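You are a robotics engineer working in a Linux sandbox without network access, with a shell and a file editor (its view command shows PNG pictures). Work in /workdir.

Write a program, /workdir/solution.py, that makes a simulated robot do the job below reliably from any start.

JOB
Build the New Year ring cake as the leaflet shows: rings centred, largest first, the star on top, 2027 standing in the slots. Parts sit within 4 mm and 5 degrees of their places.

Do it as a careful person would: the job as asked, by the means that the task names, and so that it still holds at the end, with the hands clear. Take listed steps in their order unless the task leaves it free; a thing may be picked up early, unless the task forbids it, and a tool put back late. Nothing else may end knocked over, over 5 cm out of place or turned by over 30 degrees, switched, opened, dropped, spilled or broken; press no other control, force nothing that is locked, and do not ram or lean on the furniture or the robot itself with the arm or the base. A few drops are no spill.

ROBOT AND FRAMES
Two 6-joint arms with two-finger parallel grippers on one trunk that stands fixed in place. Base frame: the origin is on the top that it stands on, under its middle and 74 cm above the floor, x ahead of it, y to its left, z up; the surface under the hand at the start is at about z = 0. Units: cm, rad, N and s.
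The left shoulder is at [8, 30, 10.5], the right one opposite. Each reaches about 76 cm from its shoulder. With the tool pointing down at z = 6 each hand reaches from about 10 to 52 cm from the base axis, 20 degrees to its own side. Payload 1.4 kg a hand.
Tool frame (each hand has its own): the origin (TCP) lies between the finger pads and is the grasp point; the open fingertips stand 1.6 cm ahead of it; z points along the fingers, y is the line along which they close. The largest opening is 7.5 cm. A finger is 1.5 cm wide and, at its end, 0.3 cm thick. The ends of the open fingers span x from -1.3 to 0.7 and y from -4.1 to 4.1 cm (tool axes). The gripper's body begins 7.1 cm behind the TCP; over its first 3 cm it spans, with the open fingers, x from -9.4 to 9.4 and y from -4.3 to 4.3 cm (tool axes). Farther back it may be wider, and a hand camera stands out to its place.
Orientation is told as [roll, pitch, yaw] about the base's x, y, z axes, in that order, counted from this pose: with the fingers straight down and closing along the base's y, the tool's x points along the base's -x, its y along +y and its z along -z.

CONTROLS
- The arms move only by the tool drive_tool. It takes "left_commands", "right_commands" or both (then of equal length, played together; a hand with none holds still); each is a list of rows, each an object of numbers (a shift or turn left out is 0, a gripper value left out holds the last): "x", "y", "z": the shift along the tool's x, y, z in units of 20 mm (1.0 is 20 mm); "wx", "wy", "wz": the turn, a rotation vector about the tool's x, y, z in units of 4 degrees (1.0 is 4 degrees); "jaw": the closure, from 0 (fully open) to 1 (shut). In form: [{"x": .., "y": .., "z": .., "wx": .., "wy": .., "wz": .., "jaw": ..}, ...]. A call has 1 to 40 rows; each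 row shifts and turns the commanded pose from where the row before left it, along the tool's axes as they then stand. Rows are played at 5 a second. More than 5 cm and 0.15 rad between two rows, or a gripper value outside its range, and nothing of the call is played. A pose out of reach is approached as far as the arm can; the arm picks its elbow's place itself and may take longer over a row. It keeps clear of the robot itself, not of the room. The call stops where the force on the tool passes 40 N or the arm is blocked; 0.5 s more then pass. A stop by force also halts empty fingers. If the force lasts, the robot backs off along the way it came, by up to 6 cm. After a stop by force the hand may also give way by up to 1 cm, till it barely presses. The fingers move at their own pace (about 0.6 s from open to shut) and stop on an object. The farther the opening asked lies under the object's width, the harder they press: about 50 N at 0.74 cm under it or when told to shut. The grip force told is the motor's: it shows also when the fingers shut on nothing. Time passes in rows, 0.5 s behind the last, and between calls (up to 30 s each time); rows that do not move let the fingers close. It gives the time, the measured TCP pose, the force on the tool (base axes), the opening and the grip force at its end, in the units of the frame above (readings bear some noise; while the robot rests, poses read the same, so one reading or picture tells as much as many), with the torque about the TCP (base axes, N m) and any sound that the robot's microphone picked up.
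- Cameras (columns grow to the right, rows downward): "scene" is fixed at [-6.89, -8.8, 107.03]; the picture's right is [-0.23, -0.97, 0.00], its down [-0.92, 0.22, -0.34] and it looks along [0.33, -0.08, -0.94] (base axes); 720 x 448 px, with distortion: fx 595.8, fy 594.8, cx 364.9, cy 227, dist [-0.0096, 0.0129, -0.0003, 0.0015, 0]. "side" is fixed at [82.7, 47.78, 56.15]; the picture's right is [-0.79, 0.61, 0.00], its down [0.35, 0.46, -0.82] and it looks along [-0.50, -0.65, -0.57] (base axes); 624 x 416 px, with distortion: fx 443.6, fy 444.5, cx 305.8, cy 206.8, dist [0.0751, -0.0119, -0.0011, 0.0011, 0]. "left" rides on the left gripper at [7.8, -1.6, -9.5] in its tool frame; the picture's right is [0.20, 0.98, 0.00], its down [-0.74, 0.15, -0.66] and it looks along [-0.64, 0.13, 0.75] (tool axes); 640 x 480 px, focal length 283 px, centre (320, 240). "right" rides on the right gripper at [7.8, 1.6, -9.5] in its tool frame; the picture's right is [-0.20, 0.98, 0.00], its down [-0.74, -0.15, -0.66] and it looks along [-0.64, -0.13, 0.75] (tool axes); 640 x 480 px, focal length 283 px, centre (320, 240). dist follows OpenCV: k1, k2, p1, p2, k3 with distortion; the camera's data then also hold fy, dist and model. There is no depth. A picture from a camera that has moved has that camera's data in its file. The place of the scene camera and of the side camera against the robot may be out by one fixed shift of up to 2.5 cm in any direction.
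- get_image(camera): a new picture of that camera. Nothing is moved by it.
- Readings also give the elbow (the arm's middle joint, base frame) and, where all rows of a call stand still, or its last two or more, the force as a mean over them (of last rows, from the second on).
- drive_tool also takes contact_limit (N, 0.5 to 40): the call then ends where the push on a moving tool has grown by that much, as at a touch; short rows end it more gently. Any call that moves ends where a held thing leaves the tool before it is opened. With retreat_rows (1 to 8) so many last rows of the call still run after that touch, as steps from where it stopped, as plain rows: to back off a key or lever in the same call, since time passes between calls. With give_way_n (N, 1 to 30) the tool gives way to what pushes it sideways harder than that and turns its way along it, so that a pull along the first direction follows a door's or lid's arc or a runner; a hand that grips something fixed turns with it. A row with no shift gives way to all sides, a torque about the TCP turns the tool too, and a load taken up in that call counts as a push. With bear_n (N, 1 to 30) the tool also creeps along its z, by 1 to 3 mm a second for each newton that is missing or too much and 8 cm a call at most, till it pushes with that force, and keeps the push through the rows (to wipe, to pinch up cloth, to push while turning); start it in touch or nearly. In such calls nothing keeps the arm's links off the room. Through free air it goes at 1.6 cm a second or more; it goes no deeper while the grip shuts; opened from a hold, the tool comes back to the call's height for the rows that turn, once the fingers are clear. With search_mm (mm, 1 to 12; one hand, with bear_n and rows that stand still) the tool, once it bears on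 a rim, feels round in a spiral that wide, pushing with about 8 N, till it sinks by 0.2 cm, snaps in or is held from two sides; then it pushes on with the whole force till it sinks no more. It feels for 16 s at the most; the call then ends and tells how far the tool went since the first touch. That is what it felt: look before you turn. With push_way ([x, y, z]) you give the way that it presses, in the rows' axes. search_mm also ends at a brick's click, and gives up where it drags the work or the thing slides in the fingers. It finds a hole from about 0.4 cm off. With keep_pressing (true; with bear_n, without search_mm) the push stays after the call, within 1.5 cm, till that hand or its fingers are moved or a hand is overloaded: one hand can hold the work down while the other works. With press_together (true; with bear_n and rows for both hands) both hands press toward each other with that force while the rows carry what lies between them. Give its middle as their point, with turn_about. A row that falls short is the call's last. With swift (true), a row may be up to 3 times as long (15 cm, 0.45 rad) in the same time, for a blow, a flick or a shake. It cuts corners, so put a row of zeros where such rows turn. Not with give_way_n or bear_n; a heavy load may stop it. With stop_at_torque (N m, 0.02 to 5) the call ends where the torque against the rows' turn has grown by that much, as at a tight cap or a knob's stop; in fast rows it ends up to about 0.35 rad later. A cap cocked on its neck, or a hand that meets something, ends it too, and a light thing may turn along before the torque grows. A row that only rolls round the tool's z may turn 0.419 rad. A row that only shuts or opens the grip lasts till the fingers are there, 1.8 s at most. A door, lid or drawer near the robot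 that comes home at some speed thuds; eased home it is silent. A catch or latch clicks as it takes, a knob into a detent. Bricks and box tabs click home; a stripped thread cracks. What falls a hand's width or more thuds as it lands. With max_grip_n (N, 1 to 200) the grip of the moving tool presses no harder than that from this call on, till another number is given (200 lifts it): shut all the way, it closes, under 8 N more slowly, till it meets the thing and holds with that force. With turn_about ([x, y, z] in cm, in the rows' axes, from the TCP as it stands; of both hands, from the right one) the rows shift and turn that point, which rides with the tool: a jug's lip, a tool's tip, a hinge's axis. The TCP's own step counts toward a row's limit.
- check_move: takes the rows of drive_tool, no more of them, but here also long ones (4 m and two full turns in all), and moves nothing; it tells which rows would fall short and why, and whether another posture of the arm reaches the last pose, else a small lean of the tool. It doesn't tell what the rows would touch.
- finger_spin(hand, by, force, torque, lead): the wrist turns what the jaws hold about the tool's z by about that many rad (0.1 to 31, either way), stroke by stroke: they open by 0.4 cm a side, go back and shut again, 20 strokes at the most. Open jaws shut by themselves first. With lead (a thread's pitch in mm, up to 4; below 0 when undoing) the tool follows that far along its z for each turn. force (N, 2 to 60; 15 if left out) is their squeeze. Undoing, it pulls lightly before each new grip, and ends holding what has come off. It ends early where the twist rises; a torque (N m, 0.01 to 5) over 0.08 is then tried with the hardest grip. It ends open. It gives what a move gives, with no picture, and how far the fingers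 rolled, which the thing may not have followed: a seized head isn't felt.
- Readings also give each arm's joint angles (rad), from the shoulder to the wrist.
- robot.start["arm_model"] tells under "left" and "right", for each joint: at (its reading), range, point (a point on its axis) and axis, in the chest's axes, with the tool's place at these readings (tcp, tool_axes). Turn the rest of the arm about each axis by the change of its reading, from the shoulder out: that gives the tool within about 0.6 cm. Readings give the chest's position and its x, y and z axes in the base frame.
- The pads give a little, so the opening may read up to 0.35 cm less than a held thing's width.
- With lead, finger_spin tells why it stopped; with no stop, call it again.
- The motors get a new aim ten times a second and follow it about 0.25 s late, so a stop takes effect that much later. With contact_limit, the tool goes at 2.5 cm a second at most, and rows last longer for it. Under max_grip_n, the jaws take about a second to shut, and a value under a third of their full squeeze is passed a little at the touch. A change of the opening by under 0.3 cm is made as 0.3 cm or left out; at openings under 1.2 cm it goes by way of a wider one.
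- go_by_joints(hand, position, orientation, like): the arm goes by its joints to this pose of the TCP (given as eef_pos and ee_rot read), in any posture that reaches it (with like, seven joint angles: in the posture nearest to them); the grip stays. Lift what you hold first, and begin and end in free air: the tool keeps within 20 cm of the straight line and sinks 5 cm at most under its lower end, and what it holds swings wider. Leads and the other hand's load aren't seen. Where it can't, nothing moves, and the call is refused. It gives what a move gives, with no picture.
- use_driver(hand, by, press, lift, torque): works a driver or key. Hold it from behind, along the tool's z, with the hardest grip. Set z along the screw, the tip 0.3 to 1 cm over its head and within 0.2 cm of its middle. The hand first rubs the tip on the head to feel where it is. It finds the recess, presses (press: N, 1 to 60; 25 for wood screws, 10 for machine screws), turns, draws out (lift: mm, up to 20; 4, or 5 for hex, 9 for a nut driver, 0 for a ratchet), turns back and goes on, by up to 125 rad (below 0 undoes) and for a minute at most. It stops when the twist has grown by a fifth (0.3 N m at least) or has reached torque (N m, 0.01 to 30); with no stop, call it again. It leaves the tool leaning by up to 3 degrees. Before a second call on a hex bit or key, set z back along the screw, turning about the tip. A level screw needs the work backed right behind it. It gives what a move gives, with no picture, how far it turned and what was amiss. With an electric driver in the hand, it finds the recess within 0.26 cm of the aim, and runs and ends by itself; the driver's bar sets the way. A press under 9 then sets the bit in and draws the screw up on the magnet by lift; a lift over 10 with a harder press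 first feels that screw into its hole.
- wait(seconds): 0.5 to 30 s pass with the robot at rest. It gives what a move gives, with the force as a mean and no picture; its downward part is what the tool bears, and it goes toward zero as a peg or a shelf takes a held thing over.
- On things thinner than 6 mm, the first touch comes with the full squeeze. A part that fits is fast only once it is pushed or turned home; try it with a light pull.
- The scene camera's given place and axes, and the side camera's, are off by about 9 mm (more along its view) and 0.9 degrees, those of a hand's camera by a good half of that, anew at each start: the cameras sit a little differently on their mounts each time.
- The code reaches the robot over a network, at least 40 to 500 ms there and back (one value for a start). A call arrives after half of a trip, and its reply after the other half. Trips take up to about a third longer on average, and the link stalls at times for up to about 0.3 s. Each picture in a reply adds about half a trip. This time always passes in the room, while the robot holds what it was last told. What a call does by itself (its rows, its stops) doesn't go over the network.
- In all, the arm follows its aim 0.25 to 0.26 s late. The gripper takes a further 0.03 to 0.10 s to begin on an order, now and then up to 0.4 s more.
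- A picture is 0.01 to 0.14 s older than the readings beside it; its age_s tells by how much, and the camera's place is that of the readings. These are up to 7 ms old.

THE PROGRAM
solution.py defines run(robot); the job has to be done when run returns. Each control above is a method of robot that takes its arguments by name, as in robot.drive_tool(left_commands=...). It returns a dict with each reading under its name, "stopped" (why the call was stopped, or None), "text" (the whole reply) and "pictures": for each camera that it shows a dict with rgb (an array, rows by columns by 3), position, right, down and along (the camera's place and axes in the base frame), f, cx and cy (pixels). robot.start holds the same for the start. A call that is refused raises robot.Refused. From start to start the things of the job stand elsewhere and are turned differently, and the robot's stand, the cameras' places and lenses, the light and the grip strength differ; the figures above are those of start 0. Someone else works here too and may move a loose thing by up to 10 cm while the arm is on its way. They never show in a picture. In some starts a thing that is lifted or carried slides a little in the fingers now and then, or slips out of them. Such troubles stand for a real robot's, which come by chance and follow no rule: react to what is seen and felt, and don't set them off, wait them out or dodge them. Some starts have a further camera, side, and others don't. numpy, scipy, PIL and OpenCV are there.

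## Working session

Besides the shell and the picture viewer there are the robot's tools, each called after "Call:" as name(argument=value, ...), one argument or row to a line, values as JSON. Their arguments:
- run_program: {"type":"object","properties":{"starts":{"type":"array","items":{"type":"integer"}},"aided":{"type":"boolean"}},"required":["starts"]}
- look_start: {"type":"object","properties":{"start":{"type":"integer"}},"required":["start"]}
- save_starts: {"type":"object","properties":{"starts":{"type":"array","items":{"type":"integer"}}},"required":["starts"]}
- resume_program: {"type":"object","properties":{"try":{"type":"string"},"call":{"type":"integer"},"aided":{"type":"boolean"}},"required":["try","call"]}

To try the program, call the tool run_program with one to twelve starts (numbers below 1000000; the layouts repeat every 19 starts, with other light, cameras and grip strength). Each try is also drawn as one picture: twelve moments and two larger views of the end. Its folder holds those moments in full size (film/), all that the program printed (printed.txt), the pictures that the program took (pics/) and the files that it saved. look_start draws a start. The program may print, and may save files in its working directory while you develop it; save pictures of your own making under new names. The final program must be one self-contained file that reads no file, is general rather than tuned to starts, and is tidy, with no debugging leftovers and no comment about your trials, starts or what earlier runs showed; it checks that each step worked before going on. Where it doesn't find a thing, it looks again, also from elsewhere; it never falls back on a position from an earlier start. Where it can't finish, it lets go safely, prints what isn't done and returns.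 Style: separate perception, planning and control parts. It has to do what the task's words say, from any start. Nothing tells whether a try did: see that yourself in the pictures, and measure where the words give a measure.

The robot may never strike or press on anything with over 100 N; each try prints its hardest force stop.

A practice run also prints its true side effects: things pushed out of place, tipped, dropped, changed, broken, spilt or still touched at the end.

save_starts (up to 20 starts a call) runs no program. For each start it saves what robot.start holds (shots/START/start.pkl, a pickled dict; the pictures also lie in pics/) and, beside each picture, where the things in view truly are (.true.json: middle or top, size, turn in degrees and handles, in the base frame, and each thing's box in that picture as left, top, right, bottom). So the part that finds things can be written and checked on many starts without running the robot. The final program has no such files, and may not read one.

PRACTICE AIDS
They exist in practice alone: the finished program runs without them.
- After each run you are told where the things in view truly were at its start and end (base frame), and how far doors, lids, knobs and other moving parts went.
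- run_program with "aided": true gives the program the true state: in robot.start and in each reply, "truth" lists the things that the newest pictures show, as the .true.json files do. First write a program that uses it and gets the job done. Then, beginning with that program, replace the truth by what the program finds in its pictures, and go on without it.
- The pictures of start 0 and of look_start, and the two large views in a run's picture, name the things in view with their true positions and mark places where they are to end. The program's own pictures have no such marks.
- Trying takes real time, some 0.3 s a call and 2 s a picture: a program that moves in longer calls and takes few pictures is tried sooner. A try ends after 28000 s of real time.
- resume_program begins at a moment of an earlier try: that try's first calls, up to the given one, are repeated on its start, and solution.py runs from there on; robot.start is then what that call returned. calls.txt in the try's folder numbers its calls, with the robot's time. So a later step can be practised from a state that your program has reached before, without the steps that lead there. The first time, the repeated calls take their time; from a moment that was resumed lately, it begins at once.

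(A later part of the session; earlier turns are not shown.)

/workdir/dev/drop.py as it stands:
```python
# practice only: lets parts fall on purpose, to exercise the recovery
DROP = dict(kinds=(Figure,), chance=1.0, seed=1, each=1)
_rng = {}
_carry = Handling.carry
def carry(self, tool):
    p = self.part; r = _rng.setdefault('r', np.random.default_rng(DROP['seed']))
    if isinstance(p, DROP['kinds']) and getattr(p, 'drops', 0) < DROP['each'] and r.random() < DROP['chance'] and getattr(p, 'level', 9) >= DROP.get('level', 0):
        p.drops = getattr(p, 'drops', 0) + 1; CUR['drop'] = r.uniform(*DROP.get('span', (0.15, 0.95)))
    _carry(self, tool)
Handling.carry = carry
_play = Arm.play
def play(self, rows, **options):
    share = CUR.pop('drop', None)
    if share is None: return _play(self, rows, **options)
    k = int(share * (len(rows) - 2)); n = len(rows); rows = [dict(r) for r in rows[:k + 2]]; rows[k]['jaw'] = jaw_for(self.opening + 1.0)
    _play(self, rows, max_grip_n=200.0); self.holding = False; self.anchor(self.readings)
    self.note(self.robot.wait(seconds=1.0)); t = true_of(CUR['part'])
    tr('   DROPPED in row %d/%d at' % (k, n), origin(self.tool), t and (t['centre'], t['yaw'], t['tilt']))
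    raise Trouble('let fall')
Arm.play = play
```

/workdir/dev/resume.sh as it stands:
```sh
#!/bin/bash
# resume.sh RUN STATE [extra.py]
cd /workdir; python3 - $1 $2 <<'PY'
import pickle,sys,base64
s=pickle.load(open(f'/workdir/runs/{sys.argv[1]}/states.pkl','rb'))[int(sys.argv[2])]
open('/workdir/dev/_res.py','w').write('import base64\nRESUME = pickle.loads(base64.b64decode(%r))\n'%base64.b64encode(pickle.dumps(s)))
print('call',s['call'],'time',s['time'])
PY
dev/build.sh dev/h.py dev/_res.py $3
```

```bash
cd /workdir; cat src/60_plan.py
```

```text
# ======================================================================================
# Planning
# ======================================================================================

CLUTTER_TOP = 2.0
UNSEEN_PARTS_TOP = 7.5
NEIGHBOURS_TOP = 14.0
POLE = (0.0, 0.0, 5.0, 200.0)
PARKED_ARM_RADIUS = 7.0
HOME_GROUND = np.array([(-15, 65, 0), (-15, -65, 0), (30, 45, 0), (30, -45, 0)])
REGRASP_COST = 8.0
NUDGE = 1.0


def region_around(point_lists):
    return ConvexHull(np.vstack(point_lists)[:, :2]).equations


def outside(region, points):
    return (points[..., :2] @ region[:, :2].T + region[:, 2]).max(-1)


def hand_spheres(side, opening):
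    """Spheres (x, y, z, radius) in the tool frame that enclose the hand but for its tips."""
    half = opening / 2
    finger = [(0.0, half + 0.3, -1.0, 0.7), (-2.3, half, -1.2, 0.5), (-4.7, half, -3.8, 0.5),
              (0.0, half + 1.0, -3.5, 0.9), (0.0, half + 1.8, -5.8, 1.0)]
    fingers = [(x, sign * y, z, radius) for x, y, z, radius in finger for sign in (-1, 1)]
    body = [(x, y, -7.2, 1.7) for x in (-7.8, -4.4, -1.0) for y in (-3.3, 0.0, 3.3)]
    camera = [(*apply(nominal_mount(side), (x, 0, -1.1)), 1.8) for x in (-1.1, 1.1)]
    wrist = [(3.5, 0, -10.5, 1.7), (-4.4, 0, -12.0, 4.0), (-4.4, 0, -17.0, 4.5)]
    return np.array(fingers + body + camera + wrist)


@dataclass
class Surroundings:
    """What the hand keeps clear of: upright columns (x, y, radius, top), the low clutter
    outside the patch where the job's things stand, and the tall clutter outside the reserve.
    The fingertips, which reach in between the parts, keep clear of their spheres."""

    columns: np.ndarray
    spheres: np.ndarray
    floor: float
    patch: np.ndarray
    reserve: np.ndarray

    def clearance(self, centres, radii):
        x, y, radius, top = self.columns.T
        aside = np.hypot(centres[..., :1] - x, centres[..., 1:2] - y) - radius
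        above = centres[..., 2:] - top
        apart = np.where((aside > 0) & (above > 0), np.hypot(aside, above), np.maximum(aside, above))
        floor = self.floor + np.minimum(1.2 * radii, CLUTTER_TOP)
        return (np.minimum(apart.min(-1), centres[..., 2] - floor) - radii).min(-1)

    def sunk(self, spheres):
        """How far these spheres have to rise till they are over all that is beside them."""
        x, y, radius, top = self.columns.T
        beside = np.hypot(spheres[:, :1] - x, spheres[:, 1:2] - y) < radius + spheres[:, 3:]
        return np.where(beside, top - spheres[:, 2:3] + spheres[:, 3:], 0).max()

    def fingertip_clearance(self, tools, opening):
        tips = apply(tools, [(0.0, sign * (opening / 2 + 0.15), 1.3) for sign in (-1, 1)])
        near = self.spheres[length(self.spheres[:, :3] - tips.reshape(-1, 3).mean(0)) < 14]
        apart = length(tips[..., None, :] - near[:, :3]) - near[:, 3] - 0.45
        return apart.min((-1, -2), initial=np.inf)

    def overhang(self, centres, radii):
        """How far the hand stands out into space where unknown things may be."""
        height = centres[..., 2]
        near, far = (outside(region, centres) + radii - 0.2 * height
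                     for region in (self.patch, self.reserve))
        return np.maximum(np.minimum(near, NEIGHBOURS_TOP + radii - height), far).max(-1)


class Table:
    """What is known of the board, the parts and the ground that they stand on."""

    def __init__(self, feet):
        self.feet = feet
        self.board = None
        self.rings = [Ring(level) for level in range(RING_COUNT)]
        self.star = Star()
        self.figures = [Figure(digit, slot) for slot, digit in enumerate(YEAR)]
        self.parts = [*self.rings, self.star, *self.figures]
        self.ground = [apply(foot, 8 * circle(8)) for foot in feet]
        self.trays = []
        self.in_doubt = False

    def known(self):
        return [part for part in self.parts if not part.lost]

    def others(self, part):
        return [other for other in self.known() if other is not part]

    def map_ground(self):
        """Takes the ground under the board and under the parts found so far as known."""
        self.ground.append(apply(self.board, np.stack(grid((-14, 14), (-13, 13), (0,)), -1)))
        self.ground += [origin(part.pose) + (part.radius + 2) * circle(12)
                        for part in self.known()]

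    def batches(self):
        """The rings to either side of the board, where each lot lies on its own tray."""
        batches = ([ring for ring in self.rings if not self.over_board(ring.pose)
                    and side * apply(inverse(self.board), origin(ring.pose))[1] > 0]
                   for side in (-1, 1))
        return [rings for rings in batches if rings]

    def map_trays(self):
        self.trays = [region_around([origin(ring.pose) + ring.radius * circle(12)
                                     for ring in rings]) for rings in self.batches()]

    def stack(self):
        """The rings on the board, from the lowest up."""
        return sorted((part for part in self.on_board() if isinstance(part, Ring)),
                      key=lambda ring: ring.pose[2, 3])

    def toppings(self):
        """The other parts on the board, with their poses."""
        return [(part, part.pose) for part in self.on_board() if not isinstance(part, Ring)]

    def stack_height(self, pose):
        """The exact height of a ring at this pose if it lies level in the stack, or None."""
        level = round((pose[2, 3] - DISC_TOP) / RING_HEIGHT)
        aside = length((origin(pose) - origin(self.rings[0].goal(self.board)))[:2])
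        stacked = level >= 0 and aside < 2.5 and tilt_of(pose) < 0.06
        return DISC_TOP + level * RING_HEIGHT if stacked else None

    def over_board(self, pose):
        return (np.abs(apply(inverse(self.board), origin(pose))[:2]) < BOARD_HALF).all()

    def on_board(self):
        return [part for part in self.known() if self.over_board(part.pose)]

    def room(self, without=None, moved=None):
        poses = {part: part.pose for part in self.parts
                 if part.pose is not None and part is not without} | (moved or {})
        columns = [column for part, pose in poses.items() for column in part.columns(pose)]
        columns += [POLE] + [(*origin(foot)[:2], 3.5, 9.0) for foot in self.feet]
        spheres = np.vstack([np.zeros((0, 4))] + [part.body(pose) for part, pose in poses.items()])
        unseen = any(part.pose is None for part in self.parts)
        return Surroundings(np.array(columns), spheres, unseen * (UNSEEN_PARTS_TOP - CLUTTER_TOP),
                            region_around(self.ground), region_around(self.ground + [HOME_GROUND]))

    def covering(self, part, pose, above):
        """The other parts that lie on this one, or would if it had this pose."""
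        def covers(other):
            apart = other.body(other.pose)[:, None] - part.body(pose) * (1, 1, 1, -1)
            near = length(apart[..., :2]) < apart[..., 3] - 0.3
            return near.any() and apart[..., 2][near].mean() > above

        return list(filter(covers, self.others(part)))

    def next_to_move(self, part):
        """The part itself, or what has to be cleared away before it can go to its place."""
        blocking = self.covering(part, part.pose, 0.6)
        if isinstance(part, Ring):
            blocking += self.covering(part, part.goal(self.board), -0.6)
        for _ in self.parts:
            if blocking:
                part = max(blocking, key=lambda other: other.body(other.pose)[:, 2].mean())
                blocking = self.covering(part, part.pose, 0.6)
        return part

    def search_spots(self, middle, radius):
        """Where a part may rest near this place: on the ground or on top of the rings."""
        spots = spots_about(np.r_[middle[:2], 0.6], radius, 0.45)
        for top in self.stack()[-1:]:
            if length((origin(top.pose) - middle)[:2]) < radius + 4:
                spots = np.vstack([spots] + [spots_about(origin(top.pose) + up * UP, top.radius, 0.35)
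                                             for up in (-2.2, -0.8, 0.6, RING_HEIGHT)])
        return spots

    def stops(self, part, stance=np.eye(4)):
        """Poses on the trays in which the part can be put down for a while."""
        spots = origin(self.board) + np.stack(grid(span(40, 3), span(54, 3), (TRAY_TOP,)), -1)
        on_tray = np.any([outside(tray, spots) < -part.radius for tray in self.trays], 0)
        x, y, radius, _ = self.room(part).columns.T
        apart = (np.hypot(spots[:, :1] - x, spots[:, 1:2] - y) - radius).min(1)
        spots = spots[on_tray & (apart > part.radius + 1.5)]
        spots = spots[::1 + len(spots) // 20]
        return (shift(*spots.T)[:, None] @ headings(12, stance)).reshape(-1, 4, 4)


def room_for(arm, joints, room, opening, load=None):
    """The clearance of the arm in these postures, and its overhang."""
    frames = [arm.calibration.base() @ frame for frame in link_frames(np.nan_to_num(joints))]
    spheres = hand_spheres(arm.side, opening)
    if load is not None:
        spheres = np.vstack([spheres, load])
    forearm = np.stack([origin(frames[3]), (origin(frames[2]) + origin(frames[3])) / 2], -2)
    centres = np.concatenate([apply(frames[6], spheres[:, :3]), forearm], -2)
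    radii = np.r_[spheres[:, 3], 5.0, 4.0]
    beside = length(centres[..., :2] - origin(arm.foot)[:2] * (1, -1)) - PARKED_ARM_RADIUS - radii
    return (np.minimum(room.clearance(centres, radii), beside.min(-1)),
            room.overhang(centres, radii))


def own_clearance(arm, joints):
    return self_clearance(arm.calibration.readings(np.nan_to_num(joints))) - 0.4


def posture_cost(arm, tools, room, opening):
    """How awkward it is for the arm to hold these tool poses; infinite where it cannot."""
    joints = arm.solve(tools)
    margin = joint_margin(arm.calibration.readings(joints))
    cost = np.full(margin.shape, np.inf)
    usable = margin > 0.02
    joints, margin = joints[usable], margin[usable]
    clearance, overhang = room_for(arm, joints, room, opening)
    own = own_clearance(arm, joints)
    cost[usable] = (4 * np.maximum(0.25 - margin, 0) + 0.15 * joints[:, 5] ** 2
                    + 0.5 * (joints[:, 4] - np.pi / 2) ** 2
                    + np.maximum(2.0 - clearance, 0) ** 2 / 2 + np.maximum(1.0 - own, 0)
                    + np.maximum(overhang - 1.0, 0) / 2
                    + np.where((clearance < -0.3) | (own < 0) | (overhang > 7.0), np.inf, 0))
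    return cost


def lifted(tools, height):
    return shift(z=height) @ tools


def standing_back(arm, tool, room, opening):
    """A pose behind a lifted tool pose, for a wider view, as far as the arm has room."""
    back, up = grid(np.arange(0.0, 5.1, 1.0), (0.0, 1.0, 2.0))
    tools = shift(z=up) @ tool @ shift(z=-back)
    return tools[(posture_cost(arm, tools, room, opening) - 0.5 * back + 0.1 * up).argmin()]


def handling_cost(arm, part, poses, grip, room, grasps=None):
    """For each way to hold the part and each pose of it, the cost to take it or set it down."""
    grasps = (grip.poses if grasps is None else grasps)[:, None]
    tools = poses @ grasps
    stages = [(tools, grip.opening), (tools, grip.width), (lifted(tools, part.lift), grip.opening)]
    if part.swing:
        stages += [(lifted(part.swung(poses, share) @ grasps, height), grip.width)
                   for share, height in ((0.5, 0.0), (1.0, part.lift))]
    cost = np.max([posture_cost(arm, stage, room, opening) for stage, opening in stages], 0)
    return cost + 4 * tilt_of(tools @ FINGERS_DOWN) ** 2


@dataclass
class Transfer:
    """How an arm moves a part: as if turned by stance, with the tool at grasp, to the goal."""

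    arm: "Arm"
    grip: Grip
    grasp: np.ndarray
    stance: np.ndarray
    goal: np.ndarray
    cost: float


def plan_transfer(arms, part, goals, room, extra=0.0):
    """The cheapest way to bring the part to one of the goals, each with its extra cost."""
    plans = []
    nearby = (length(origin(goals) - origin(part.pose)) < NUDGE) * isinstance(part, Ring)
    for arm, grip in itertools.product(arms, part.usable_grips()):
        stances = (part.sides[:, None] @ turn("y", np.array(grip.play))).reshape(-1, 4, 4)
        starts = part.pose @ stances
        turning = ((0.05 + 50 * nearby) * wrap(yaw_of(starts)[:, None] - yaw_of(goals)) ** 2
                   + 12 * tilt_of(stances)[:, None])
        take, put = (handling_cost(arm, part, poses, grip, room) for poses in (starts, goals))
        picks = starts @ grip.poses[:, None]
        take += 20 * np.maximum(0.3 - room.fingertip_clearance(picks, grip.opening), 0)
        for failed in part.failed_picks:
            take += 1.5 * np.exp(-(extent(to_step(inverse(failed) @ picks)) / 6) ** 2)
        rolls = [np.nan_to_num(arm.solve(poses @ grip.poses[:, None]))[..., 5]
                 for poses in (starts, goals)]
        cost = (take[:, :, None] + (put + extra)[:, None] + grip.cost + arm.handicap
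                + turning + part.swing * (rolls[0][:, :, None] - rolls[1][:, None]) ** 2)
        grasp, start, goal = np.unravel_index(cost.argmin(), cost.shape)
        plans.append(Transfer(arm, grip, grip.poses[grasp], stances[start], goals[goal],
                              cost.min()))
    return min(plans, key=lambda plan: plan.cost)


def plan_move(arms, table, part, aside=False):
    """The next transfer: to the goal, or to a stop from which other grasps lead there.

    A part that has fallen over may first have to be laid where there is room to stand it up.
    """
    room, goal = table.room(part), part.goal(table.board)
    goals = goal @ part.symmetries
    barred = np.inf if aside or (part.lying and isinstance(part, Figure)) else 0.0
    direct = plan_transfer(arms, part, goals, room, barred)
    if direct.cost < REGRASP_COST:
        return direct
    stages = [(table.stops(part), part.grips)]
    if part.lying and isinstance(part, Star) and not aside:
        stages.append((goal @ headings(24, np.eye(4)), part.grips))
    if part.lying:
        stages.append((table.stops(part, part.laid_down()), part.usable_grips()))
    count, extra = len(goals), np.zeros(len(goals))
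    for stops, grips in [stage for stage in stages if len(stage[0])]:
        onward = np.min([(handling_cost(arm, part, stops, grip, room) + grip.cost + arm.handicap
                          + (handling_cost(arm, part, goals, grip, room) + extra).min(1)[:, None])
                         .min(0) for arm, grip in itertools.product(arms, grips)], 0)
        goals = np.concatenate([goals, stops])
        extra = np.r_[extra, np.minimum(onward, 60.0) + REGRASP_COST]
    extra[:count] = barred
    return plan_transfer(arms, part, goals, room, extra)


def plan_figures(arms, table):
    """The figures, each with a slot for its digit, in the order that is easiest to place."""
    def goal(figure, slot):
        return shift(*apply(table.board, (0, SLOT_SIDEWAYS[slot] - SLOT_SIDEWAYS[figure.slot], 0))
                     - origin(table.board)) @ figure.goal(table.board)

    @cache
    def cost(figure, slot, done):
        room = table.room(figure, {other: goal(other, place) for other, place in done})
        return min(plan_transfer(arms, figure, goal(figure, slot)[None], room).cost, 25.0)

    sharings = [list(zip(table.figures, slots)) for slots in itertools.permutations(range(4))
                if all(YEAR[slot] == figure.digit for figure, slot in zip(table.figures, slots))]
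    orders = [order for pairs in sharings for order in itertools.permutations(pairs)]
    return min(orders, key=lambda order: sum(cost(*pair, frozenset(order[:index]))
                                             for index, pair in enumerate(order)))


def plan_view(arm, target, eyes, room, front=None):
    """The cost and the posture for a clear, slanting view of the target, unlike those from
    the given eyes; from the direction front, if that is given."""
    tools = aiming(arm, target, *grid((19.0, 23.0, 28.0, 34.0), span(3.0, 0.25),
                                      np.arange(-0.6, 0.65, 0.15), span(0.6, 0.3)))
    rays = origin(tools @ arm.calibration.mount()) - target
    sight = room.clearance(target + rays[:, None] * np.linspace(0.35, 0.9, 6)[:, None], 0.0)
    ways = unit(rays)
    askew = np.arccos(ways[:, 2]) - 0.55 if front is None else length(ways - unit(front))
    cost = (posture_cost(arm, tools, room, FULL_OPENING) + 3 * arm.handicap + 15 * askew ** 2
            + 0.15 * length(rays) + 2 * np.maximum(2.0 - sight, 0)
            + sum(8 * np.exp(-(length(ways - unit(eye - target)) / 0.5) ** 2) for eye in eyes))
    joints = arm.solve(tools)
    usable = np.isfinite(cost)
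    cost[usable] += 3 * np.maximum(4.0 - room_for(arm, joints[usable], room, FULL_OPENING)[0], 0)
    return cost.min(), joints[cost.argmin()]


def peaks(spots, scores, count):
    """The best few spots that lie well apart."""
    for _ in range(count):
        best = spots[scores.argmax()]
        scores = np.where(length(spots - best) < 8.0, -np.inf, scores)
        yield best


def raised(arm, joints, height):
    """A posture with the tool at this height, leaning out and drawn in only as needed."""
    tool = forward(joints)
    if tool[2, 3] >= height:
        return joints
    lean, inward = grid(np.arange(0, 0.9, 0.1), np.arange(-6.0, 22.0, 2.0))
    plane = upright(tool[0, 3], tool[1, 3], tool[2, 3], joints[0])
    postures = backward(plane @ shift(-inward, 0, height - tool[2, 3]) @ turn("y", -lean)
                        @ inverse(plane) @ tool)
    cost = np.where(joint_margin(postures) > 0.06, 20 * lean + np.abs(inward), np.inf)
    return postures[cost.argmin()] if np.isfinite(cost.min()) else joints


def plan_route(arm, goal, room, opening, load=None):
    """The corners of a short joint-space route that keeps well clear of everything.

    Routes over the top are tried first; the best is varied at random while it is too close.
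    """
    def rate(vias):
        corners = np.insert(vias, (0, 2), (start, goal), axis=1)
        joints = np.linspace(corners[:, :-1], corners[:, 1:], 16, axis=2).reshape(len(vias), -1, 6)
        steps = length(np.diff(origin(forward(joints)), axis=1, prepend=0.0))
        way = np.cumsum(steps, 1) - steps[:, :1]
        clearance, overhang = room_for(arm, joints, room, opening, load)
        wanted = np.minimum(clearance[:, :1] + 0.3 * way,
                            clearance[:, -1:] + 0.3 * (way[:, -1:] - way))
        lack = (np.minimum(wanted, 3.5) - clearance).max(1)
        allowed = max(overhang[0, 0], overhang[0, -1], 1.0)
        return lack, (way[:, -1] + 5 * length(np.diff(corners, axis=1)).sum(1) + 60 * lack
                      + 100 * np.maximum(-own_clearance(arm, joints).min(1), 0)
                      + 1000 * np.maximum(0.04 - joint_margin(vias).min(1), 0)
                      + 10 * np.maximum(overhang.max(1) - allowed, 0))

    start, random = arm.joints, np.random.default_rng(0)
    vias = [np.linspace(start, goal, 4)[1:3]]
    for height in range(8, 37, 4):
        first, second = raised(arm, start, height), raised(arm, goal, height)
        vias += [(first, (first + goal) / 2), ((start + second) / 2, second), (first, second)]
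    vias = np.array(vias)
    for spread in (0.4, 0.3, 0.2, 0.2, 0.1, 0.0):
        lack, cost = rate(vias)
        best = vias[np.argsort(cost)[:4]]
        if lack[cost.argmin()] < 0.8:
            break
        vias = np.concatenate([best, np.repeat(best, 25, 0) + random.normal(0, spread, (100, 2, 6))])
    if lack[cost.argmin()] > 2.5:
        raise Trouble(f"there is no way through for the {arm.side} arm")
    return [*best[0], goal]


def aiming(arm, target, distance, yaw, pitch, roll=0.0, pixel=(0.0, -100.0)):
    """Tool poses whose camera has the target at this distance and offset from its centre."""
    tools = turn("z", yaw) @ turn("y", pitch) @ turn("x", roll) @ FINGERS_DOWN
    mount = arm.calibration.mount()
    ray = mount[:3, :3] @ unit(np.array([*pixel, 283.0]))
    offset = origin(mount) + np.multiply.outer(distance, ray)
    tools[..., :3, 3] = target - (tools[..., :3, :3] @ offset[..., None])[..., 0]
    return tools


def plan_calibration(arm, board, room, count):
    """Postures, as unlike as may be, that all have the board in view from a safe height."""
    tools = aiming(arm, origin(board), *grid((23.0, 28.0, 34.0, 40.0), span(2.4, 0.4),
                                             (-0.7, -0.45, -0.2, 0.05), (-0.3, 0.0, 0.3)))
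    joints = arm.solve(tools)
    joints = joints[(joint_margin(joints) > 0.1) & (np.abs(joints[:, 5]) < 1.7)]
    clearance, overhang = room_for(arm, joints, room, FULL_OPENING)
    joints = joints[(clearance > 4.0) & (overhang < 0.0) & (own_clearance(arm, joints) > 2.0)]
    if len(joints) < count:
        return list(joints)
    scaled = joints * (1.0, 1.5, 1.5, 1.5, 1.5, 0.7)
    chosen = [length(scaled - np.median(scaled, 0)).argmin()]
    while len(chosen) < count:
        chosen.append(length(scaled[:, None] - scaled[chosen]).min(1).argmax())
    return sorted(joints[chosen], key=lambda posture: posture[5])
```

```bash
cd /workdir; cat src/70_arm.py src/75_handling.py
```

```text
# ======================================================================================
# Control: one arm
# ======================================================================================


class Trouble(Exception):
    """A step did not go as it should."""


class Defeat(Exception):
    """The job cannot be finished."""


def steps_along(path):
    """The tool's steps from one posture to the next, along its own axes."""
    poses = forward(path)
    return to_step(inverse(poses[:-1]) @ poses[1:])


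def jaw_for(opening):
    return float(np.clip(1 - opening / FULL_OPENING, 0, 1))


class Arm:
    """Moves one arm to true tool poses, leading each joint by what its friction takes."""

    FRICTION = np.array([0.005, 0.005, 0.011, 0.010, 0.010, 0.008])
    LOAD_FRICTION = np.array([0.0, 0.25, 0.0, 0.0, 0.0, 0.0])
    PRESLIDE = np.array([0.0032, 0.001, 0.0005, 0.0015, 0.003, 0.0015])

    def __init__(self, robot, side):
        self.robot = robot
        self.side = side
        self.foot = shift(*robot.start["arm_model"][side]["point"][0][:2])
        self.calibration = Calibration(self.foot, nominal_mount(side))
        self.friction = self.FRICTION
        self.handicap = 0.0
        self.views = []
        self.parked = np.array([2.15 if side == "left" else -2.15, 0.2, 1.3, 1.4, np.pi / 2, 0.0])
        self.holding = False
        self.note(robot.start)
        self.aim = self.readings

    def note(self, reply):
        pose = shift(*reply[f"{self.side}_eef_pos"])
        pose[:3, :3] = Rotation.from_euler("xyz", reply[f"{self.side}_ee_rot"]).as_matrix()
        self.readings = backward(inverse(self.foot) @ pose @ FINGERS_DOWN)
        if np.isnan(self.readings).any():
            self.readings = np.delete(reply[f"{self.side}_joint angles"], 2)
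        self.time = reply["time"]
        self.opening = reply[f"{self.side}_gripper_width"]
        self.grip_force = reply[f"{self.side}_grip_force"]
        if "left the tool" in (reply["stopped"] or ""):
            self.holding = False

    @property
    def tool(self):
        return self.calibration.tool(self.readings)

    @property
    def joints(self):
        return self.calibration.true_joints(self.readings)

    def solve(self, tools):
        return backward(inverse(self.calibration.base()) @ tools)

    def anchor(self, readings):
        """Gives the arm an absolute aim, from which later rows count."""
        pose = self.foot @ forward(readings) @ FINGERS_DOWN
        angles = Rotation.from_matrix(pose[:3, :3]).as_euler("xyz")
        self.note(self.robot.go_by_joints(hand=self.side, position=origin(pose).tolist(),
                                          orientation=angles.tolist()))
        self.aim = readings

    def play(self, rows, **options):
        for first in range(0, len(rows), 40):
            reply = self.robot.drive_tool(**{f"{self.side}_commands": rows[first:first + 40]},
                                          **options)
            self.note(reply)
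            if reply["stopped"]:
                self.aim = self.readings
                raise Trouble(f"the {self.side} arm was stopped: {reply['stopped']}")

    def load_factor(self, readings):
        return 1 + self.LOAD_FRICTION * np.abs(gravity_torques(readings))

    def follow(self, path, opening=None):
        """Runs through true joint angles, one row for each."""
        if np.isnan(path).any():
            raise Trouble(f"the {self.side} arm cannot reach")
        wanted = self.calibration.readings(np.asarray(path))
        steps = np.diff([self.readings, *wanted], axis=0)
        lead, aims = self.aim - self.readings, [self.aim]
        for readings, step, band in zip(wanted, steps, self.friction * self.load_factor(wanted)):
            stuck = np.abs(readings - self.readings) < 0.025
            full = np.sign(step) * np.maximum(band, stuck * np.sign(step) * lead)
            lead = full + (lead - full) * np.exp(-np.abs(step) / self.PRESLIDE)
            aims.append(np.clip(readings + lead, JOINT_LOW, JOINT_HIGH))
        counts = 1 + (extent(steps_along(aims)) / 4.4).astype(int)
        moves = steps_along(np.vstack([aims[0]] + [np.linspace(a, b, count + 1)[1:] for a, b, count
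                                                   in zip(aims, aims[1:], counts)]))
        moves /= np.repeat([2.0, np.radians(4)], 3)
        rows = [dict(zip(("x", "y", "z", "wx", "wy", "wz"), move.tolist())) for move in moves]
        if opening is not None:
            rows[0]["jaw"] = jaw_for(opening)
        self.play(rows)
        self.aim = aims[-1]
        return steps[-3:].sum(0)

    def travel(self, corners, opening=None, speed=3.0, learn=True):
        """Goes through postures on straight lines in joint space, easing in and out."""
        corners = np.array([self.joints, *corners])
        if joint_margin(corners[1:]).min() < -0.2:
            raise Trouble(f"the {self.side} arm cannot reach")
        dense = np.vstack([np.linspace(a, b, 20, endpoint=False)
                           for a, b in zip(corners, corners[1:])] + [corners[-1:]])
        way = np.r_[0, np.cumsum(extent(steps_along(dense)))]
        count = int(np.ceil(way[-1] / speed)) + 3
        pace = np.minimum(1, np.minimum((np.arange(count) + 1) / 2,
                                        0.14 * (count - np.arange(count)) ** 1.5))
        marks = np.cumsum(pace) / pace.sum() * way[-1]
        path = np.stack([np.interp(marks, way, column) for column in dense.T], -1)
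        last = self.follow(path, opening)
        if learn:
            met = np.sign(last) * (self.aim - self.readings) / self.load_factor(self.readings)
            met = np.clip(met, 0.4 * self.FRICTION, 2.0 * self.FRICTION)
            self.friction = self.friction + 0.15 * (met - self.friction) * (np.abs(last) > 0.015)

    def line(self, tool, opening=None, speed=1.5, learn=True):
        """Goes straight to a tool pose."""
        corners = self.solve(between(self.tool, tool, np.linspace(0, 1, 5)[1:]))
        self.travel(corners, opening, speed, learn)

    def settle(self, tool, tolerance=0.08, tries=4):
        """Works the joints to where the tool is within tolerance (cm) of the pose."""
        for _ in range(tries):
            error = to_step(inverse(tool) @ self.tool)
            if length(error[:3]) < tolerance and length(error[3:]) < 0.015:
                break
            now, goal = self.joints, self.solve(tool)
            goal = np.where(np.abs(goal - now) > 0.0008, goal, now)
            self.follow([(now + goal) / 2, goal])

    def lower(self, tool, step=0.35):
        """Lets the tool down to a pose step by step, or till something bears it."""
        while (left := self.tool[2, 3] - tool[2, 3]) > 0.1:
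            wanted = min(step, left)
            self.follow(self.solve(lifted(tool, left - wanted * np.array([0.5, 1.0]))))
            if left - (self.tool[2, 3] - tool[2, 3]) < 0.4 * wanted:
                break

    def go(self, joints, room, opening=FULL_OPENING):
        """Goes round all that is in the way, with an empty hand."""
        route = plan_route(self, joints, room, max(opening, self.opening))
        self.travel(route, opening, speed=3.7)
        if np.abs(self.aim - self.readings).max() > 0.035:
            try:
                self.anchor(self.calibration.readings(joints))
            except self.robot.Refused:
                self.anchor(self.readings)

    def grip(self, opening, force):
        self.holding = True
        self.play([{"jaw": jaw_for(opening)}], max_grip_n=force)

    def release(self, opening):
        self.holding = False
        self.play([{"jaw": jaw_for(opening)}], max_grip_n=200.0)

    def picture(self):
        return self.robot.get_image(camera=self.side)["pictures"][self.side]

    def look(self):
        view = View(self.picture(), self.calibration.camera(self.readings))
        view.hide_hand(self.tool, self.opening)
        return view

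    def wake(self):
        self.anchor(raised(self, self.joints, 16.0))
        self.travel([raised(self, self.joints, 24.0), self.parked], FULL_OPENING, speed=3.7)

    def calibrate(self, table):
        """Looks at the board from many postures, and learns from that where the hand is.
        An arm that does not see enough of it is left out of the work."""
        room, shots = table.room(), []
        for count in (9, 14):
            for posture in plan_calibration(self, table.board, room, count)[len(shots):]:
                self.go(posture, room)
                shots.append((self.readings, self.picture()))
            calibration = fit_calibration(self.foot, self.side, shots, self.opening, table.board)
            if calibration is not None:
                self.calibration = calibration
                return
        self.handicap = np.inf


# ======================================================================================
# Control: moving one part
# ======================================================================================


class Handling:
    """One transfer of a part, in which the hand's camera checks each step.

    start and goal are where this camera has the part and its seat, so its own error cancels.
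    """

    def __init__(self, table, part, plan):
        self.table, self.part, self.plan = table, part, plan
        self.arm, self.grip = plan.arm, plan.grip
        self.start, self.goal = part.pose, plan.goal
        self.room = table.room(part)
        self.held = Held(part, plan.grip, plan.grasp, plan.grasp)
        self.error = np.eye(4)
        self.lifted = self.board_seen = False
        self.crowded = isinstance(part, Ring) and on_a_ring(part.pose)

    @property
    def pick(self):
        return self.start @ self.plan.stance @ self.plan.grasp

    @property
    def held_pose(self):
        return self.arm.tool @ inverse(self.held.grasp)

    def run(self):
        self.approach()
        try:
            self.descend()
            self.take()
            self.move()
        except Trouble:
            if self.lifted and self.gripping():
                self.set_aside()
            raise
        finally:
            self.let_go()
        self.sight(0.5)
        if self.table.over_board(self.goal) and not self.board_seen:
            self.table.in_doubt = True

    def board_error(self, view, pose):
        """What takes the board to where the view has it, with the part at this pose on it."""
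        table = self.table
        hiding = (dict(table.toppings()) | {self.part: pose}).items()
        if table.over_board(pose):
            if (error := board_error(view, table.board, table.stack(), hiding)) is not None:
                self.error, self.board_seen = error, True
        return self.error

    def refined(self, view, pose):
        return pose

    def sight(self, doubt):
        """Measures the part where it rests."""
        part, view = self.part, self.arm.look()
        among = view.among(self.table.others(part))
        fit = measure_resting(among, part, self.start, doubt)
        if not fit.sound:
            fit = measure_resting(among, part, self.start, 2 * doubt, 0.05)
        part.lost = not fit.sound
        if part.lost:
            raise Trouble(f"{part.name} is not where it was")
        step = to_step(inverse(self.start) @ fit.pose)
        error = self.board_error(view, fit.pose)
        part.pose = self.refined(view.moved(inverse(error)),
                                 straightened(inverse(error) @ fit.pose))
        self.start = straightened(error @ part.pose)
        part.lost = length(step[:3]) > 2.5 or length(step[3:]) > 0.25
        if part.lost:
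            raise Trouble(f"{part.name} has moved")

    def approach(self):
        arm, part, opening = self.arm, self.part, self.grip.opening
        stand = standing_back(arm, lifted(self.pick, part.lift), self.room, opening)
        arm.go(arm.solve(stand), self.table.room(), opening)
        self.sight(1.5)
        arm.line(lifted(self.pick, part.lift))
        arm.settle(lifted(self.pick, part.lift), 0.15)
        self.sight(0.4)

    def descend(self):
        arm = self.arm
        arm.line(lifted(self.pick, 0.35), learn=False)
        arm.settle(lifted(self.pick, 0.35), 0.12, 2)
        arm.lower(self.pick)
        if arm.tool[2, 3] > self.pick[2, 3] + 0.25:
            arm.lower(self.pick)
        if arm.tool[2, 3] > self.pick[2, 3] + 0.55:
            raise Trouble(f"the fingers did not get down beside {self.part.name}")
        if self.crowded:
            arm.settle(self.pick)

    def take(self):
        """Closes the fingers; where the hold is shallow, once more from lower down."""
        for last_try in (False, True):
            self.close()
            reached = inverse(self.start @ self.plan.stance) @ self.arm.tool
            self.held = Held(self.part, self.grip, self.plan.grasp, reached)
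            self.track()
            rise = self.held.values[2]
            if last_try or rise > -0.3 or self.crowded:
                return
            self.arm.release(self.grip.opening)
            self.arm.lower(lifted(self.arm.tool, max(rise, -0.6)))

    def pick_up(self):
        sunk = self.room.sunk(self.part.body(self.held_pose))
        self.arm.line(lifted(self.arm.tool, max(self.part.lift, sunk + 1.0)))

    def move(self):
        self.lifted = True
        self.pick_up()
        self.track()
        self.deliver(self.plan.goal)

    def track(self, seat=None, may_jump=True):
        """Measures the part in the fingers, and the seat that it is to go to."""
        if not self.gripping():
            self.part.lost = True
            raise Trouble(f"{self.part.name} is not in the fingers")
        view = self.arm.look()
        self.held.update(view.among(self.table.others(self.part)), self.arm.tool, may_jump)
        if seat is not None and self.table.over_board(seat):
            seen = self.find_seat(view, seat)
            self.goal = levelled(seen, seen[2, 3])

    def carry(self, tool):
        load = self.part.body(inverse(self.held.grasp))[::1 + len(self.part.spheres) // 16]
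        joints = self.arm.solve(tool)
        if joint_margin(joints) < -0.2:
            raise Trouble(f"the {self.arm.side} arm cannot reach")
        self.error, self.board_seen = np.eye(4), False
        self.arm.travel(plan_route(self.arm, joints, self.room, self.grip.width, load), speed=2.5)

    def set_aside(self):
        """Puts the part down on a tray, to be taken anew."""
        stops = self.table.stops(self.part)
        if tilt_of(self.start) < 0.2 and length(origin(self.start) - origin(self.goal)) > NUDGE:
            stops = np.concatenate([stops, [self.start @ self.plan.stance]])
        cost = (handling_cost(self.arm, self.part, stops, self.grip, self.room,
                              self.held.grasp[None])[0]
                + 0.03 * length(origin(stops) - origin(self.held_pose)))
        if np.isfinite(cost).any():
            self.goal = stops[cost.argmin()]
            self.arm.line(lifted(self.arm.tool, 1.5))
            self.deliver(self.goal)

    def let_go(self):
        arm, part = self.arm, self.part
        if self.lifted:
            part.lost = not self.gripping()
            pose = self.held_pose
            if part.lost or tilt_of(self.goal) < 0.1:
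                pose = levelled(pose, TRAY_TOP if part.lost else self.goal[2, 3])
            self.start = part.pose = pose
        opening = min(max(self.grip.width + self.spare_opening, arm.opening), FULL_OPENING)
        arm.release(opening)
        above = lifted(arm.tool, part.lift)
        arm.line(above)
        arm.line(standing_back(arm, above, self.room, opening), speed=3.0)


class RingHandling(Handling):
    """Lays a ring down. A fingertip on the soft ring below would pull that out of shape and
    place, so the ring is let go from where the fingertips are still clear of it."""

    spare_opening = 1.0
    TIP_CLEARANCE = 0.4
    SWING_CLEARANCE = 1.1

    def refined(self, view, pose):
        """Measures a stacked ring again at its known height, and checks the one below."""
        table, height = self.table, self.table.stack_height(pose)
        if height is None:
            return pose
        ray = origin(pose) - view.eye
        guess = levelled(shift(*ray * (height - pose[2, 3]) / ray[2]) @ pose, height)
        fit = measure_stacked(view, self.part, guess, 0.2)
        self.part.pose = fit.pose if fit.sound else guess
        for below in [ring for ring in table.stack() if ring.pose[2, 3] < height - 0.7][-1:]:
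            fit = measure_stacked(view.among([self.part]), below, below.pose, 0.5)
            if fit.share < 0.4 or length(origin(fit.pose) - origin(below.pose)) > 0.22:
                table.in_doubt = True
        return self.part.pose

    def close(self):
        """Presses briefly, so that the pads bed in, and then holds lightly."""
        arm, ring = self.arm, self.part
        least = 0.76 * self.grip.width
        arm.grip(0.0, ring.squeeze)
        if arm.opening > least:
            arm.play([{}], max_grip_n=2.5)
        if arm.opening < least:
            ring.pose = ring.pose @ turn("z", np.pi / len(ring.sides))
            raise Trouble(f"{ring.name} gives too much in the fingers")

    def gripping(self):
        return self.arm.holding and self.arm.opening > 0.55 * self.grip.width

    def move(self):
        if length(origin(self.goal) - origin(self.start)) < NUDGE and tilt_of(self.start) < 0.1:
            self.lifted = True
            self.track(self.plan.goal, may_jump=False)
            self.align(self.plan.goal)
        else:
            super().move()

    def pick_up(self):
        arm, ring, grasp = self.arm, self.part, self.held.flat_grasp
        if ring.swing:
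            poses = ring.swung(arm.tool @ inverse(grasp), np.arange(1, 7) / 6, self.held.squash)
            arm.travel(arm.solve(poses @ grasp), speed=2.0)
        super().pick_up()

    def find_seat(self, view, seat):
        return self.board_error(view, self.held_pose) @ seat

    def landing(self, shares):
        """The ring's poses as it is swung down, with its far side on the wall below."""
        ring, squash = self.part, self.held.squash
        beyond = ring.middle + 0.2 - ring.far_side(squash)
        beyond *= bool(ring.swing and on_a_ring(self.goal))
        return ring.swung(self.goal @ shift(y=beyond), shares, squash)

    @property
    def hover(self):
        """The height above its seat at which the ring is let go."""
        return max(self.TIP_CLEARANCE - fingertip_height(self.held.flat_grasp, self.arm.opening),
                   0.1 if self.part.swing else 0.2)

    def deliver(self, seat):
        arm, held = self.arm, self.held
        self.carry(lifted(self.landing(1.0) @ held.grasp, 2.0))
        self.track(seat)
        if self.part.swing:
            shares = np.linspace(1, 0, 7)
            tools = self.landing(shares) @ between(held.flat_grasp, held.grasp, shares)
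            heights = 0.1 + shares * self.SWING_CLEARANCE + (1 - shares) * self.hover
            arm.travel(arm.solve(lifted(tools, heights)), speed=1.5)
            self.track(seat)
        self.align(seat)

    def align(self, seat):
        """Brings the ring over its place, barely lifted."""
        def tool(higher=0.0):
            return lifted(self.goal @ self.held.flat_grasp, self.hover + higher)

        arm = self.arm
        arm.line(tool(0.15), learn=False)
        for _ in range(4):
            arm.settle(tool(), 0.08, 3)
            self.track(seat, may_jump=False)
            error = origin(tool()) - origin(arm.tool)
            if length(error[:2]) < 0.1 and abs(error[2]) < 0.15:
                break


class SolidHandling(Handling):
    """Stands the star or a figure in its seat, or the star on a tray."""

    spare_opening = 1.5
    PROBES = [(0, 0), (0, 0), (0.16, 0), (-0.16, 0), (0, 0.22), (0, -0.22), (0.3, 0), (-0.3, 0)]

    def close(self):
        self.arm.grip(self.grip.width - 0.4, self.part.squeeze)

    def gripping(self):
        return self.arm.holding and self.arm.grip_force > 1.0

    def find_seat(self, view, seat):
        """The seat as the view has the board, or the top ring if that takes the part."""
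        top = self.table.rings[-1]
        error = self.board_error(view, self.held_pose)
        if isinstance(self.part, Star):
            fit = measure_resting(view, top, error @ top.pose, 0.2, 0.005)
            if fit.share > 0.5 and fit.count > 25:
                hole = origin(fit.pose) + (RING_HEIGHT - PEG_LENGTH) * UP
                return shift(*hole - origin(seat)) @ seat
        return error @ seat

    def deliver(self, seat):
        def tool(height):
            return lifted(self.goal @ shift(*probe) @ self.held.grasp, height)

        arm, hover, probe, rim = self.arm, self.part.seat_depth + 0.35, (0, 0), -np.inf
        self.carry(tool(hover + 1.5))
        self.track(seat)
        for probe in self.PROBES:
            arm.line(tool(hover), learn=False)
            for _ in range(3):
                arm.settle(tool(hover), 0.05, 3)
                self.track(seat)
                if length((origin(tool(hover)) - origin(arm.tool))[:2]) < 0.07:
                    break
            if not self.table.over_board(seat):
                return arm.lower(tool(-0.8), 0.25)
            arm.lower(tool(-0.25))
            self.track(may_jump=False)
            height = self.held_pose[2, 3] - self.goal[2, 3]
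            if height < max(0.22, rim - 0.45):
                return
            if height > self.part.seat_depth + 0.15:
                self.held.sink(arm.tool, height - self.part.seat_depth + 0.15)
            rim = max(rim, self.held_pose[2, 3] - self.goal[2, 3])
        raise Trouble(f"{self.part.name} does not go into its seat")
```

```bash
cd /workdir; dev/resume.sh 041_start110 12 dev/drop.py; cat dev/tr.sh dev/sum.sh dev/st.py dev/v1.py dev/m6.py dev/w5.py
```

```text
call 379 time 631.1
#!/bin/bash
# tr.sh RUN FROM TO [pattern to leave out]
awk -v a=${2:-0} -v b=${3:-9999} '$1>=a && $1<=b' /workdir/runs/$1*/trace.txt | grep -vE "${4:-rest 0.6|-- state}" | tr -s ' ' | cut -c1-165
#!/bin/bash
# sum.sh run-prefix : condensed traces
for d in /workdir/runs/$1*; do echo "== $(basename $d)"; grep -E '!!|MOVED|inspected|Error' $d/trace.txt | cut -c1-170
python3 - $d <<'PY'
import sys,re,numpy as np
L=open(sys.argv[1]+'/trace.txt').read().split('\n')
o=[]
for l in L:
    m=re.search(r'END .*OFF \[(.*)\] z(\S+) T(\d+) Y(\S+)',l)
    if m:
        d=np.hypot(*map(float,m[1].split()));y=(int(m[4])+90)%180-90
        o.append('%.0f'%(10*d)+('z'+m[2] if abs(float(m[2]))>.15 else '')+('T'+m[3] if int(m[3])>1 else '')+('Y%d'%y if 'ring' not in l and abs(y)>1 else ''))
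print('END mm:',' '.join(o),'| moves',sum(' cost ' in l for l in L),'lowers',sum('lowered' in l for l in L),L[-2])
PY
done
from v1 import *
import lib
def state(run,k):
    s=pickle.load(open(f'/workdir/runs/{run}/states.pkl','rb'))[k]
    class R: pass
    r=R();r.start=dict(pickle.load(open('/workdir/shots/0/start.pkl','rb')),arm_model=s['model'])
    b=Builder(r);t=b.table
    for p,d in zip(t.parts,s['parts']): vars(p).update(d)
    vars(t).update(s['table']);b.figures=[t.parts[i] for i in s['figures']]
    for a,d in zip(b.arms,s['arms']): vars(a.calibration).update(d.pop('cal'));vars(a).update(d);a.readings=a.aim
    return b
from lib import *
import pickle,sys,glob
from mont import mont
np.set_printoptions(precision=2,suppress=True,linewidth=170)
def load(run):
    d=glob.glob(f'/workdir/runs/{run}*')[0] if '_' not in str(run) else f'/workdir/runs/{run}'
    return pickle.load(open(d+'/log.pkl','rb'))['log']
def pic_of(e):
    p=e['pic']
    return dict(p,rgb=cv2.imdecode(p['rgb'],1)) if p['rgb'].ndim<3 else p
def view_of(e):
    v=View(pic_of(e),e['cam']);v.hide_hand(e['tool'],e['opening']);return v
def draw(v,model,pose,im=None,k=2,col=None):
    if im is None: im=cv2.resize(v.rgb[:,:,::-1].astype('u1'),None,fx=k,fy=k,interpolation=cv2.INTER_CUBIC)
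    o=outline_in(v,model,pose)
    if len(o.points)==0: return im
    px,n=o.seen_in(v,pose);d,f=model.edges(v,pose,o,px,n,2);ok=f&(np.abs(d)<2*model.roughness)
    for p,s in zip(px,ok):
        cv2.circle(im,tuple(((p+.5)*k-.5).round().astype(int).tolist()),1,col or ((0,255,0) if s else (255,0,255)),-1)
    return im
def tile(ims,cols,path='/workdir/v/a.png'):
    h=max(i.shape[0] for i in ims);w=max(i.shape[1] for i in ims);rows=-(-len(ims)//cols)
    out=np.zeros((rows*h,cols*w,3),'u1')
    for k,i in enumerate(ims): out[k//cols*h:k//cols*h+i.shape[0],k%cols*w:k%cols*w+i.shape[1]]=i
    cv2.imwrite(path,out)
if __name__=='__main__':
    L=load(sys.argv[1]);ims=[]
    for i in map(int,sys.argv[2:]):
        im=np.ascontiguousarray(pic_of(L[i])['rgb'][:,:,::-1]);cv2.putText(im,str(i),(5,20),0,.7,(0,255,255),2);ims.append(im)
    tile(ims,2 if len(ims)<5 else 3)
from st import *
import time
L=load('043_start110');b=state('043_start110',1);t=b.table;stack=t.stack()
for i in (4,5,6,7):
    v=view_of(L[i]);e=board_error(v,t.board,stack,t.toppings());v=v.moved(inverse(e));t0=time.time()
    print(*['%.2f/%d%s'%(f.share,f.count,f.values[:2].round(1)) for r in stack for f in [measure_stacked(v.among(t.others(r)),r,r.pose,.6)]],'%.1fs'%(time.time()-t0))
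b=state('043_start110',2);t=b.table;a=b.arms[0];room=t.room()
Q=[e['q'] for e in L if e.get('side')=='right' and e['tag']!='track'];rng=np.random.default_rng(0);res=[]
for i,j in [(None,None)]+[rng.integers(len(Q),size=2) for _ in range(40)]:
    a.readings,g=(L[19]['q'],L[20]['q']) if i is None else (Q[i],Q[j]);goal=a.calibration.true_joints(g);t0=time.time()
    try: route=plan_route(a,goal,room,7.5)
    except Trouble as x: res.append('NONE');continue
    J=np.vstack([np.linspace(x,y,40) for x,y in zip([a.joints]+route,route)]);c,o=room_for(a,J,room,7.5)
    res.append('%.1f(%.1f %.1fs)'%(c.min(),min(c[0],c[-1]),time.time()-t0))
print(*res)
from v1 import *
import time
def truth_pose(e,t):
    B=e['truth']['slate cake board'];W=e['board']@inverse(upright(*B['centre'][:2],0,np.radians(B['yaw']+90)))
    return W@upright(*t['centre'][:2],t['foot_top_z'][0],np.radians(t['yaw']+90))
P={'chocolate star topper':Star(),'two0':Figure('2',0),'two1':Figure('2',2),'chocolate figure zero':Figure('0',1),'chocolate figure seven':Figure('7',3)}
if __name__=='__main__':
  ims=[]
  for r,ii in (('029_start15',(10,11,13)),('029_start8',(11,17,18))):
    L=load(r)
    for i in ii:
        e=L[i];v=view_of(e);im=None;o=[];t0=time.time()
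        for k,p in P.items():
            g=truth_pose(e,e['truth'][k])
            if not v.shows(v.pixels(apply(g,[p.centre])))[0]: continue
            f=measure_resting(v,p,g,.4,.03);im=draw(v,model_of(p,True),f.pose,im,3);o.append('%s %.2f/%d %s'%(p.name[-4:],f.share,f.count,origin(f.pose)-origin(g)))
        print(i,*o,'%.1fs'%(time.time()-t0));ims.append(im[:750,550:1450])
  tile([cv2.resize(i,None,fx=.7,fy=.7,interpolation=cv2.INTER_AREA) for i in ims],3)
```

Call:
resume_program(
  try="041_start110",
  call=379,
  aided=true,
)

```text
start 110: the program ran to its end; ended at 1755 s after 569 calls; force stops 0; side effects: none; picture: runs/044_start110/film.png
truly, at the start (base frame, cm): slate cake board middle [36.5, -26.0, 1.0], turned -90.0 degrees; almond ring middle [24.3, 8.5, 1.1], turned -92.0 degrees; almond ring middle [31.6, -62.2, 1.1], turned -91.0 degrees; almond ring middle [40.2, -3.7, 1.1], turned -92.0 degrees; almond ring middle [18.4, -49.3, 1.1], turned -91.0 degrees; almond ring middle [12.6, -63.9, 1.1], turned -91.0 degrees; almond ring middle [43.7, 11.0, 1.1], turned -92.0 degrees; almond ring middle [24.3, 8.5, 1.1], turned -92.0 degrees; almond ring middle [31.6, -62.2, 1.1], turned -91.0 degrees; almond ring middle [40.2, -3.7, 1.1], turned -92.0 degrees; almond ring middle [18.4, -49.3, 1.1], turned -91.0 degrees; chocolate star topper middle [20.0, -6.4, 3.9], turned -92.0 degrees; chocolate figure two middle [15.9, -22.8, 3.7], turned -87.0 degrees; chocolate figure zero middle [16.5, -34.8, 3.7], turned -87.0 degrees; chocolate figure two middle [16.2, -28.8, 3.7], turned -87.0 degrees; chocolate figure seven middle [15.7, -16.9, 3.7], turned -87.0 degrees
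truly, at the end (base frame, cm): slate cake board middle [36.5, -26.0, 1.0], turned -90.0 degrees; almond ring middle [38.9, -25.9, 1.9], turned -159.0 degrees; almond ring middle [39.1, -26.0, 3.3], turned -51.0 degrees; almond ring middle [39.0, -25.9, 4.7], turned -110.0 degrees; almond ring middle [39.1, -26.0, 6.1], turned -29.0 degrees; almond ring middle [39.1, -26.0, 7.5], turned 2.0 degrees; almond ring middle [39.2, -26.0, 8.9], turned -135.0 degrees; almond ring middle [39.2, -25.9, 10.3], turned -123.0 degrees; almond ring middle [39.1, -26.0, 11.7], turned -45.0 degrees; almond ring middle [39.0, -26.0, 13.1], turned -105.0 degrees; almond ring middle [38.7, -26.0, 14.5], turned -44.0 degrees; chocolate star topper middle [39.2, -5.1, 3.9], turned -59.0 degrees; chocolate figure two middle [15.9, -22.8, 3.7], turned -87.0 degrees; chocolate figure zero middle [26.3, -19.2, 3.0], turned 91.0 degrees; chocolate figure two middle [16.2, -28.8, 3.7], turned -87.0 degrees; chocolate figure seven middle [15.7, -16.9, 3.7], turned -87.0 degrees
Trouble: let fall
Trouble: a figure 0 is nowhere to be seen
Giving up: the star does not get to its place
Not in place: the star, a figure 2, a figure 0, a figure 2, a figure 7.
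```

```bash
cd /workdir; dev/tr.sh 044 0 1000 "rest 0.6|-- state" | head -150
```

```text
 643 a figure 0 right cost 2.2 width 0.8 pitch 0.3 [ 15.63 -34.18 0.48] -> [ 25.87 -23.01 1.2 ]
 655 #0 rest 1.5 0.96/223 step [ 0.23 -0.09 0.07] err [-0.13 -0.03 -0.25] T0/0 
 658 #1 rest 0.4 0.86/64 step [-0.01 -0. -0.06] err [-0.16 -0.04 -0.31] T0/0 
 660 lowered to -0.04 [-0.5 -0.4 1.7]
 662 #2 held 0.77 0.80/15 [-0.16 -0.01 0.12 0. -0.02 -0.01 1. ] err [-0.2 -0.09 -0.28] T1/1 
 664 #3 held 0.93 0.80/15 [-0.16 -0. 0.12 0. -0.01 -0. 1. ] err [-0.15 -0. -0.26] T1/1 
 670 DROPPED in row 10/13 at [ 25.8 -22.33 9.74] ([26.3, -19.3, 3.0], 91.0, 103)
 675 !! Trouble: let fall
 675 look_at [ 27.84 -25.54 5. ] 0
 680 look_at [ 38.59 -25.65 12.4 ] 1
 686 inspected #5 16.0:0.21 14.8:0.05 13.6:0.11 12.4:0.07 11.2:0.14 10.0:0.13 8.8:0.16 7.6:0.04 6.4:0.22 5.2:0.04 star:0.25 0:LOST
 686 look_at [ 25.78 -22.92 0.4 ] 0
 695 look_at [ 25.78 -22.92 0.4 ] 1
 700 #7 recognise star:77 star:78 0:-90 0:-90 0:-130 0:-132 0:-134 0:-101 0:-127 0:-67
 700 look_at [ 25.78 -22.92 0.4 ] 2
 713 #8 recognise 0:-146 0:-146 0:-190 0:-182 0:-188 0:-125 0:-143 0:-119
 728 look_at [ 26. -18.4 0.4] 0
 736 look_at [ 26. -18.4 0.4] 1
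 741 #11 recognise 0:-266 0:-269 0:-246 0:-262
 741 look_at [ 26. -18.4 0.4] 2
 753 #12 recognise 0:-266 0:-269 0:-246 0:-262 0:-317
 753 look_at [43.2 28. 0.4] 0
 765 look_at [43.2 28. 0.4] 1
 774 #14 recognise 0:8 0:8 0:10 0:10 0:-5 0:55 0:-25
 774 look_at [43.2 28. 0.4] 2
 786 #15 recognise 0:-73 0:-4 0:-85
 786 look_at [24.4 34.8 0.4] 0
 793 look_at [24.4 34.8 0.4] 1
 801 #17 recognise 0:71 0:70
 801 look_at [24.4 34.8 0.4] 2
 810 #18 recognise 0:-8 0:-8
 827 look_at [ 27.6 -17.6 0.4] 0
 835 look_at [ 27.6 -17.6 0.4] 1
 839 #21 recognise
 839 look_at [ 27.6 -17.6 0.4] 2
 850 #22 recognise 0:-321 0:-325 0:-288 0:-289
 850 look_at [22.8 29.6 0.4] 0
 859 look_at [22.8 29.6 0.4] 1
 867 #24 recognise 0:-24 0:-14
 867 look_at [22.8 29.6 0.4] 2
 877 #25 recognise
 877 look_at [22.8 21.6 0.4] 0
 883 look_at [22.8 21.6 0.4] 1
 890 #27 recognise
 890 look_at [22.8 21.6 0.4] 2
 897 #28 recognise
 906 look_at [ 33.6 -32.8 0.4] 0
 911 look_at [ 33.6 -32.8 0.4] 1
 916 #31 recognise
 916 look_at [ 33.6 -32.8 0.4] 2
 924 #32 recognise
 924 look_at [55.6 5.6 0.4] 0
 938 look_at [55.6 5.6 0.4] 1
 946 #34 recognise 0:2 0:-23 0:-73 0:-146
 946 look_at [55.6 5.6 0.4] 2
 959 #35 recognise 0:-165 0:-167 0:-166 0:-166 0:-180 0:-180 0:-173
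 959 look_at [ 49.2 -14.8 0.4] 0
 970 look_at [ 49.2 -14.8 0.4] 1
 975 #37 recognise 0:-24 0:-76 0:-5 0:58 0:-27 0:-74 0:-16 0:-89
 975 look_at [ 49.2 -14.8 0.4] 2
 991 #38 recognise 0:-152 0:-62
```

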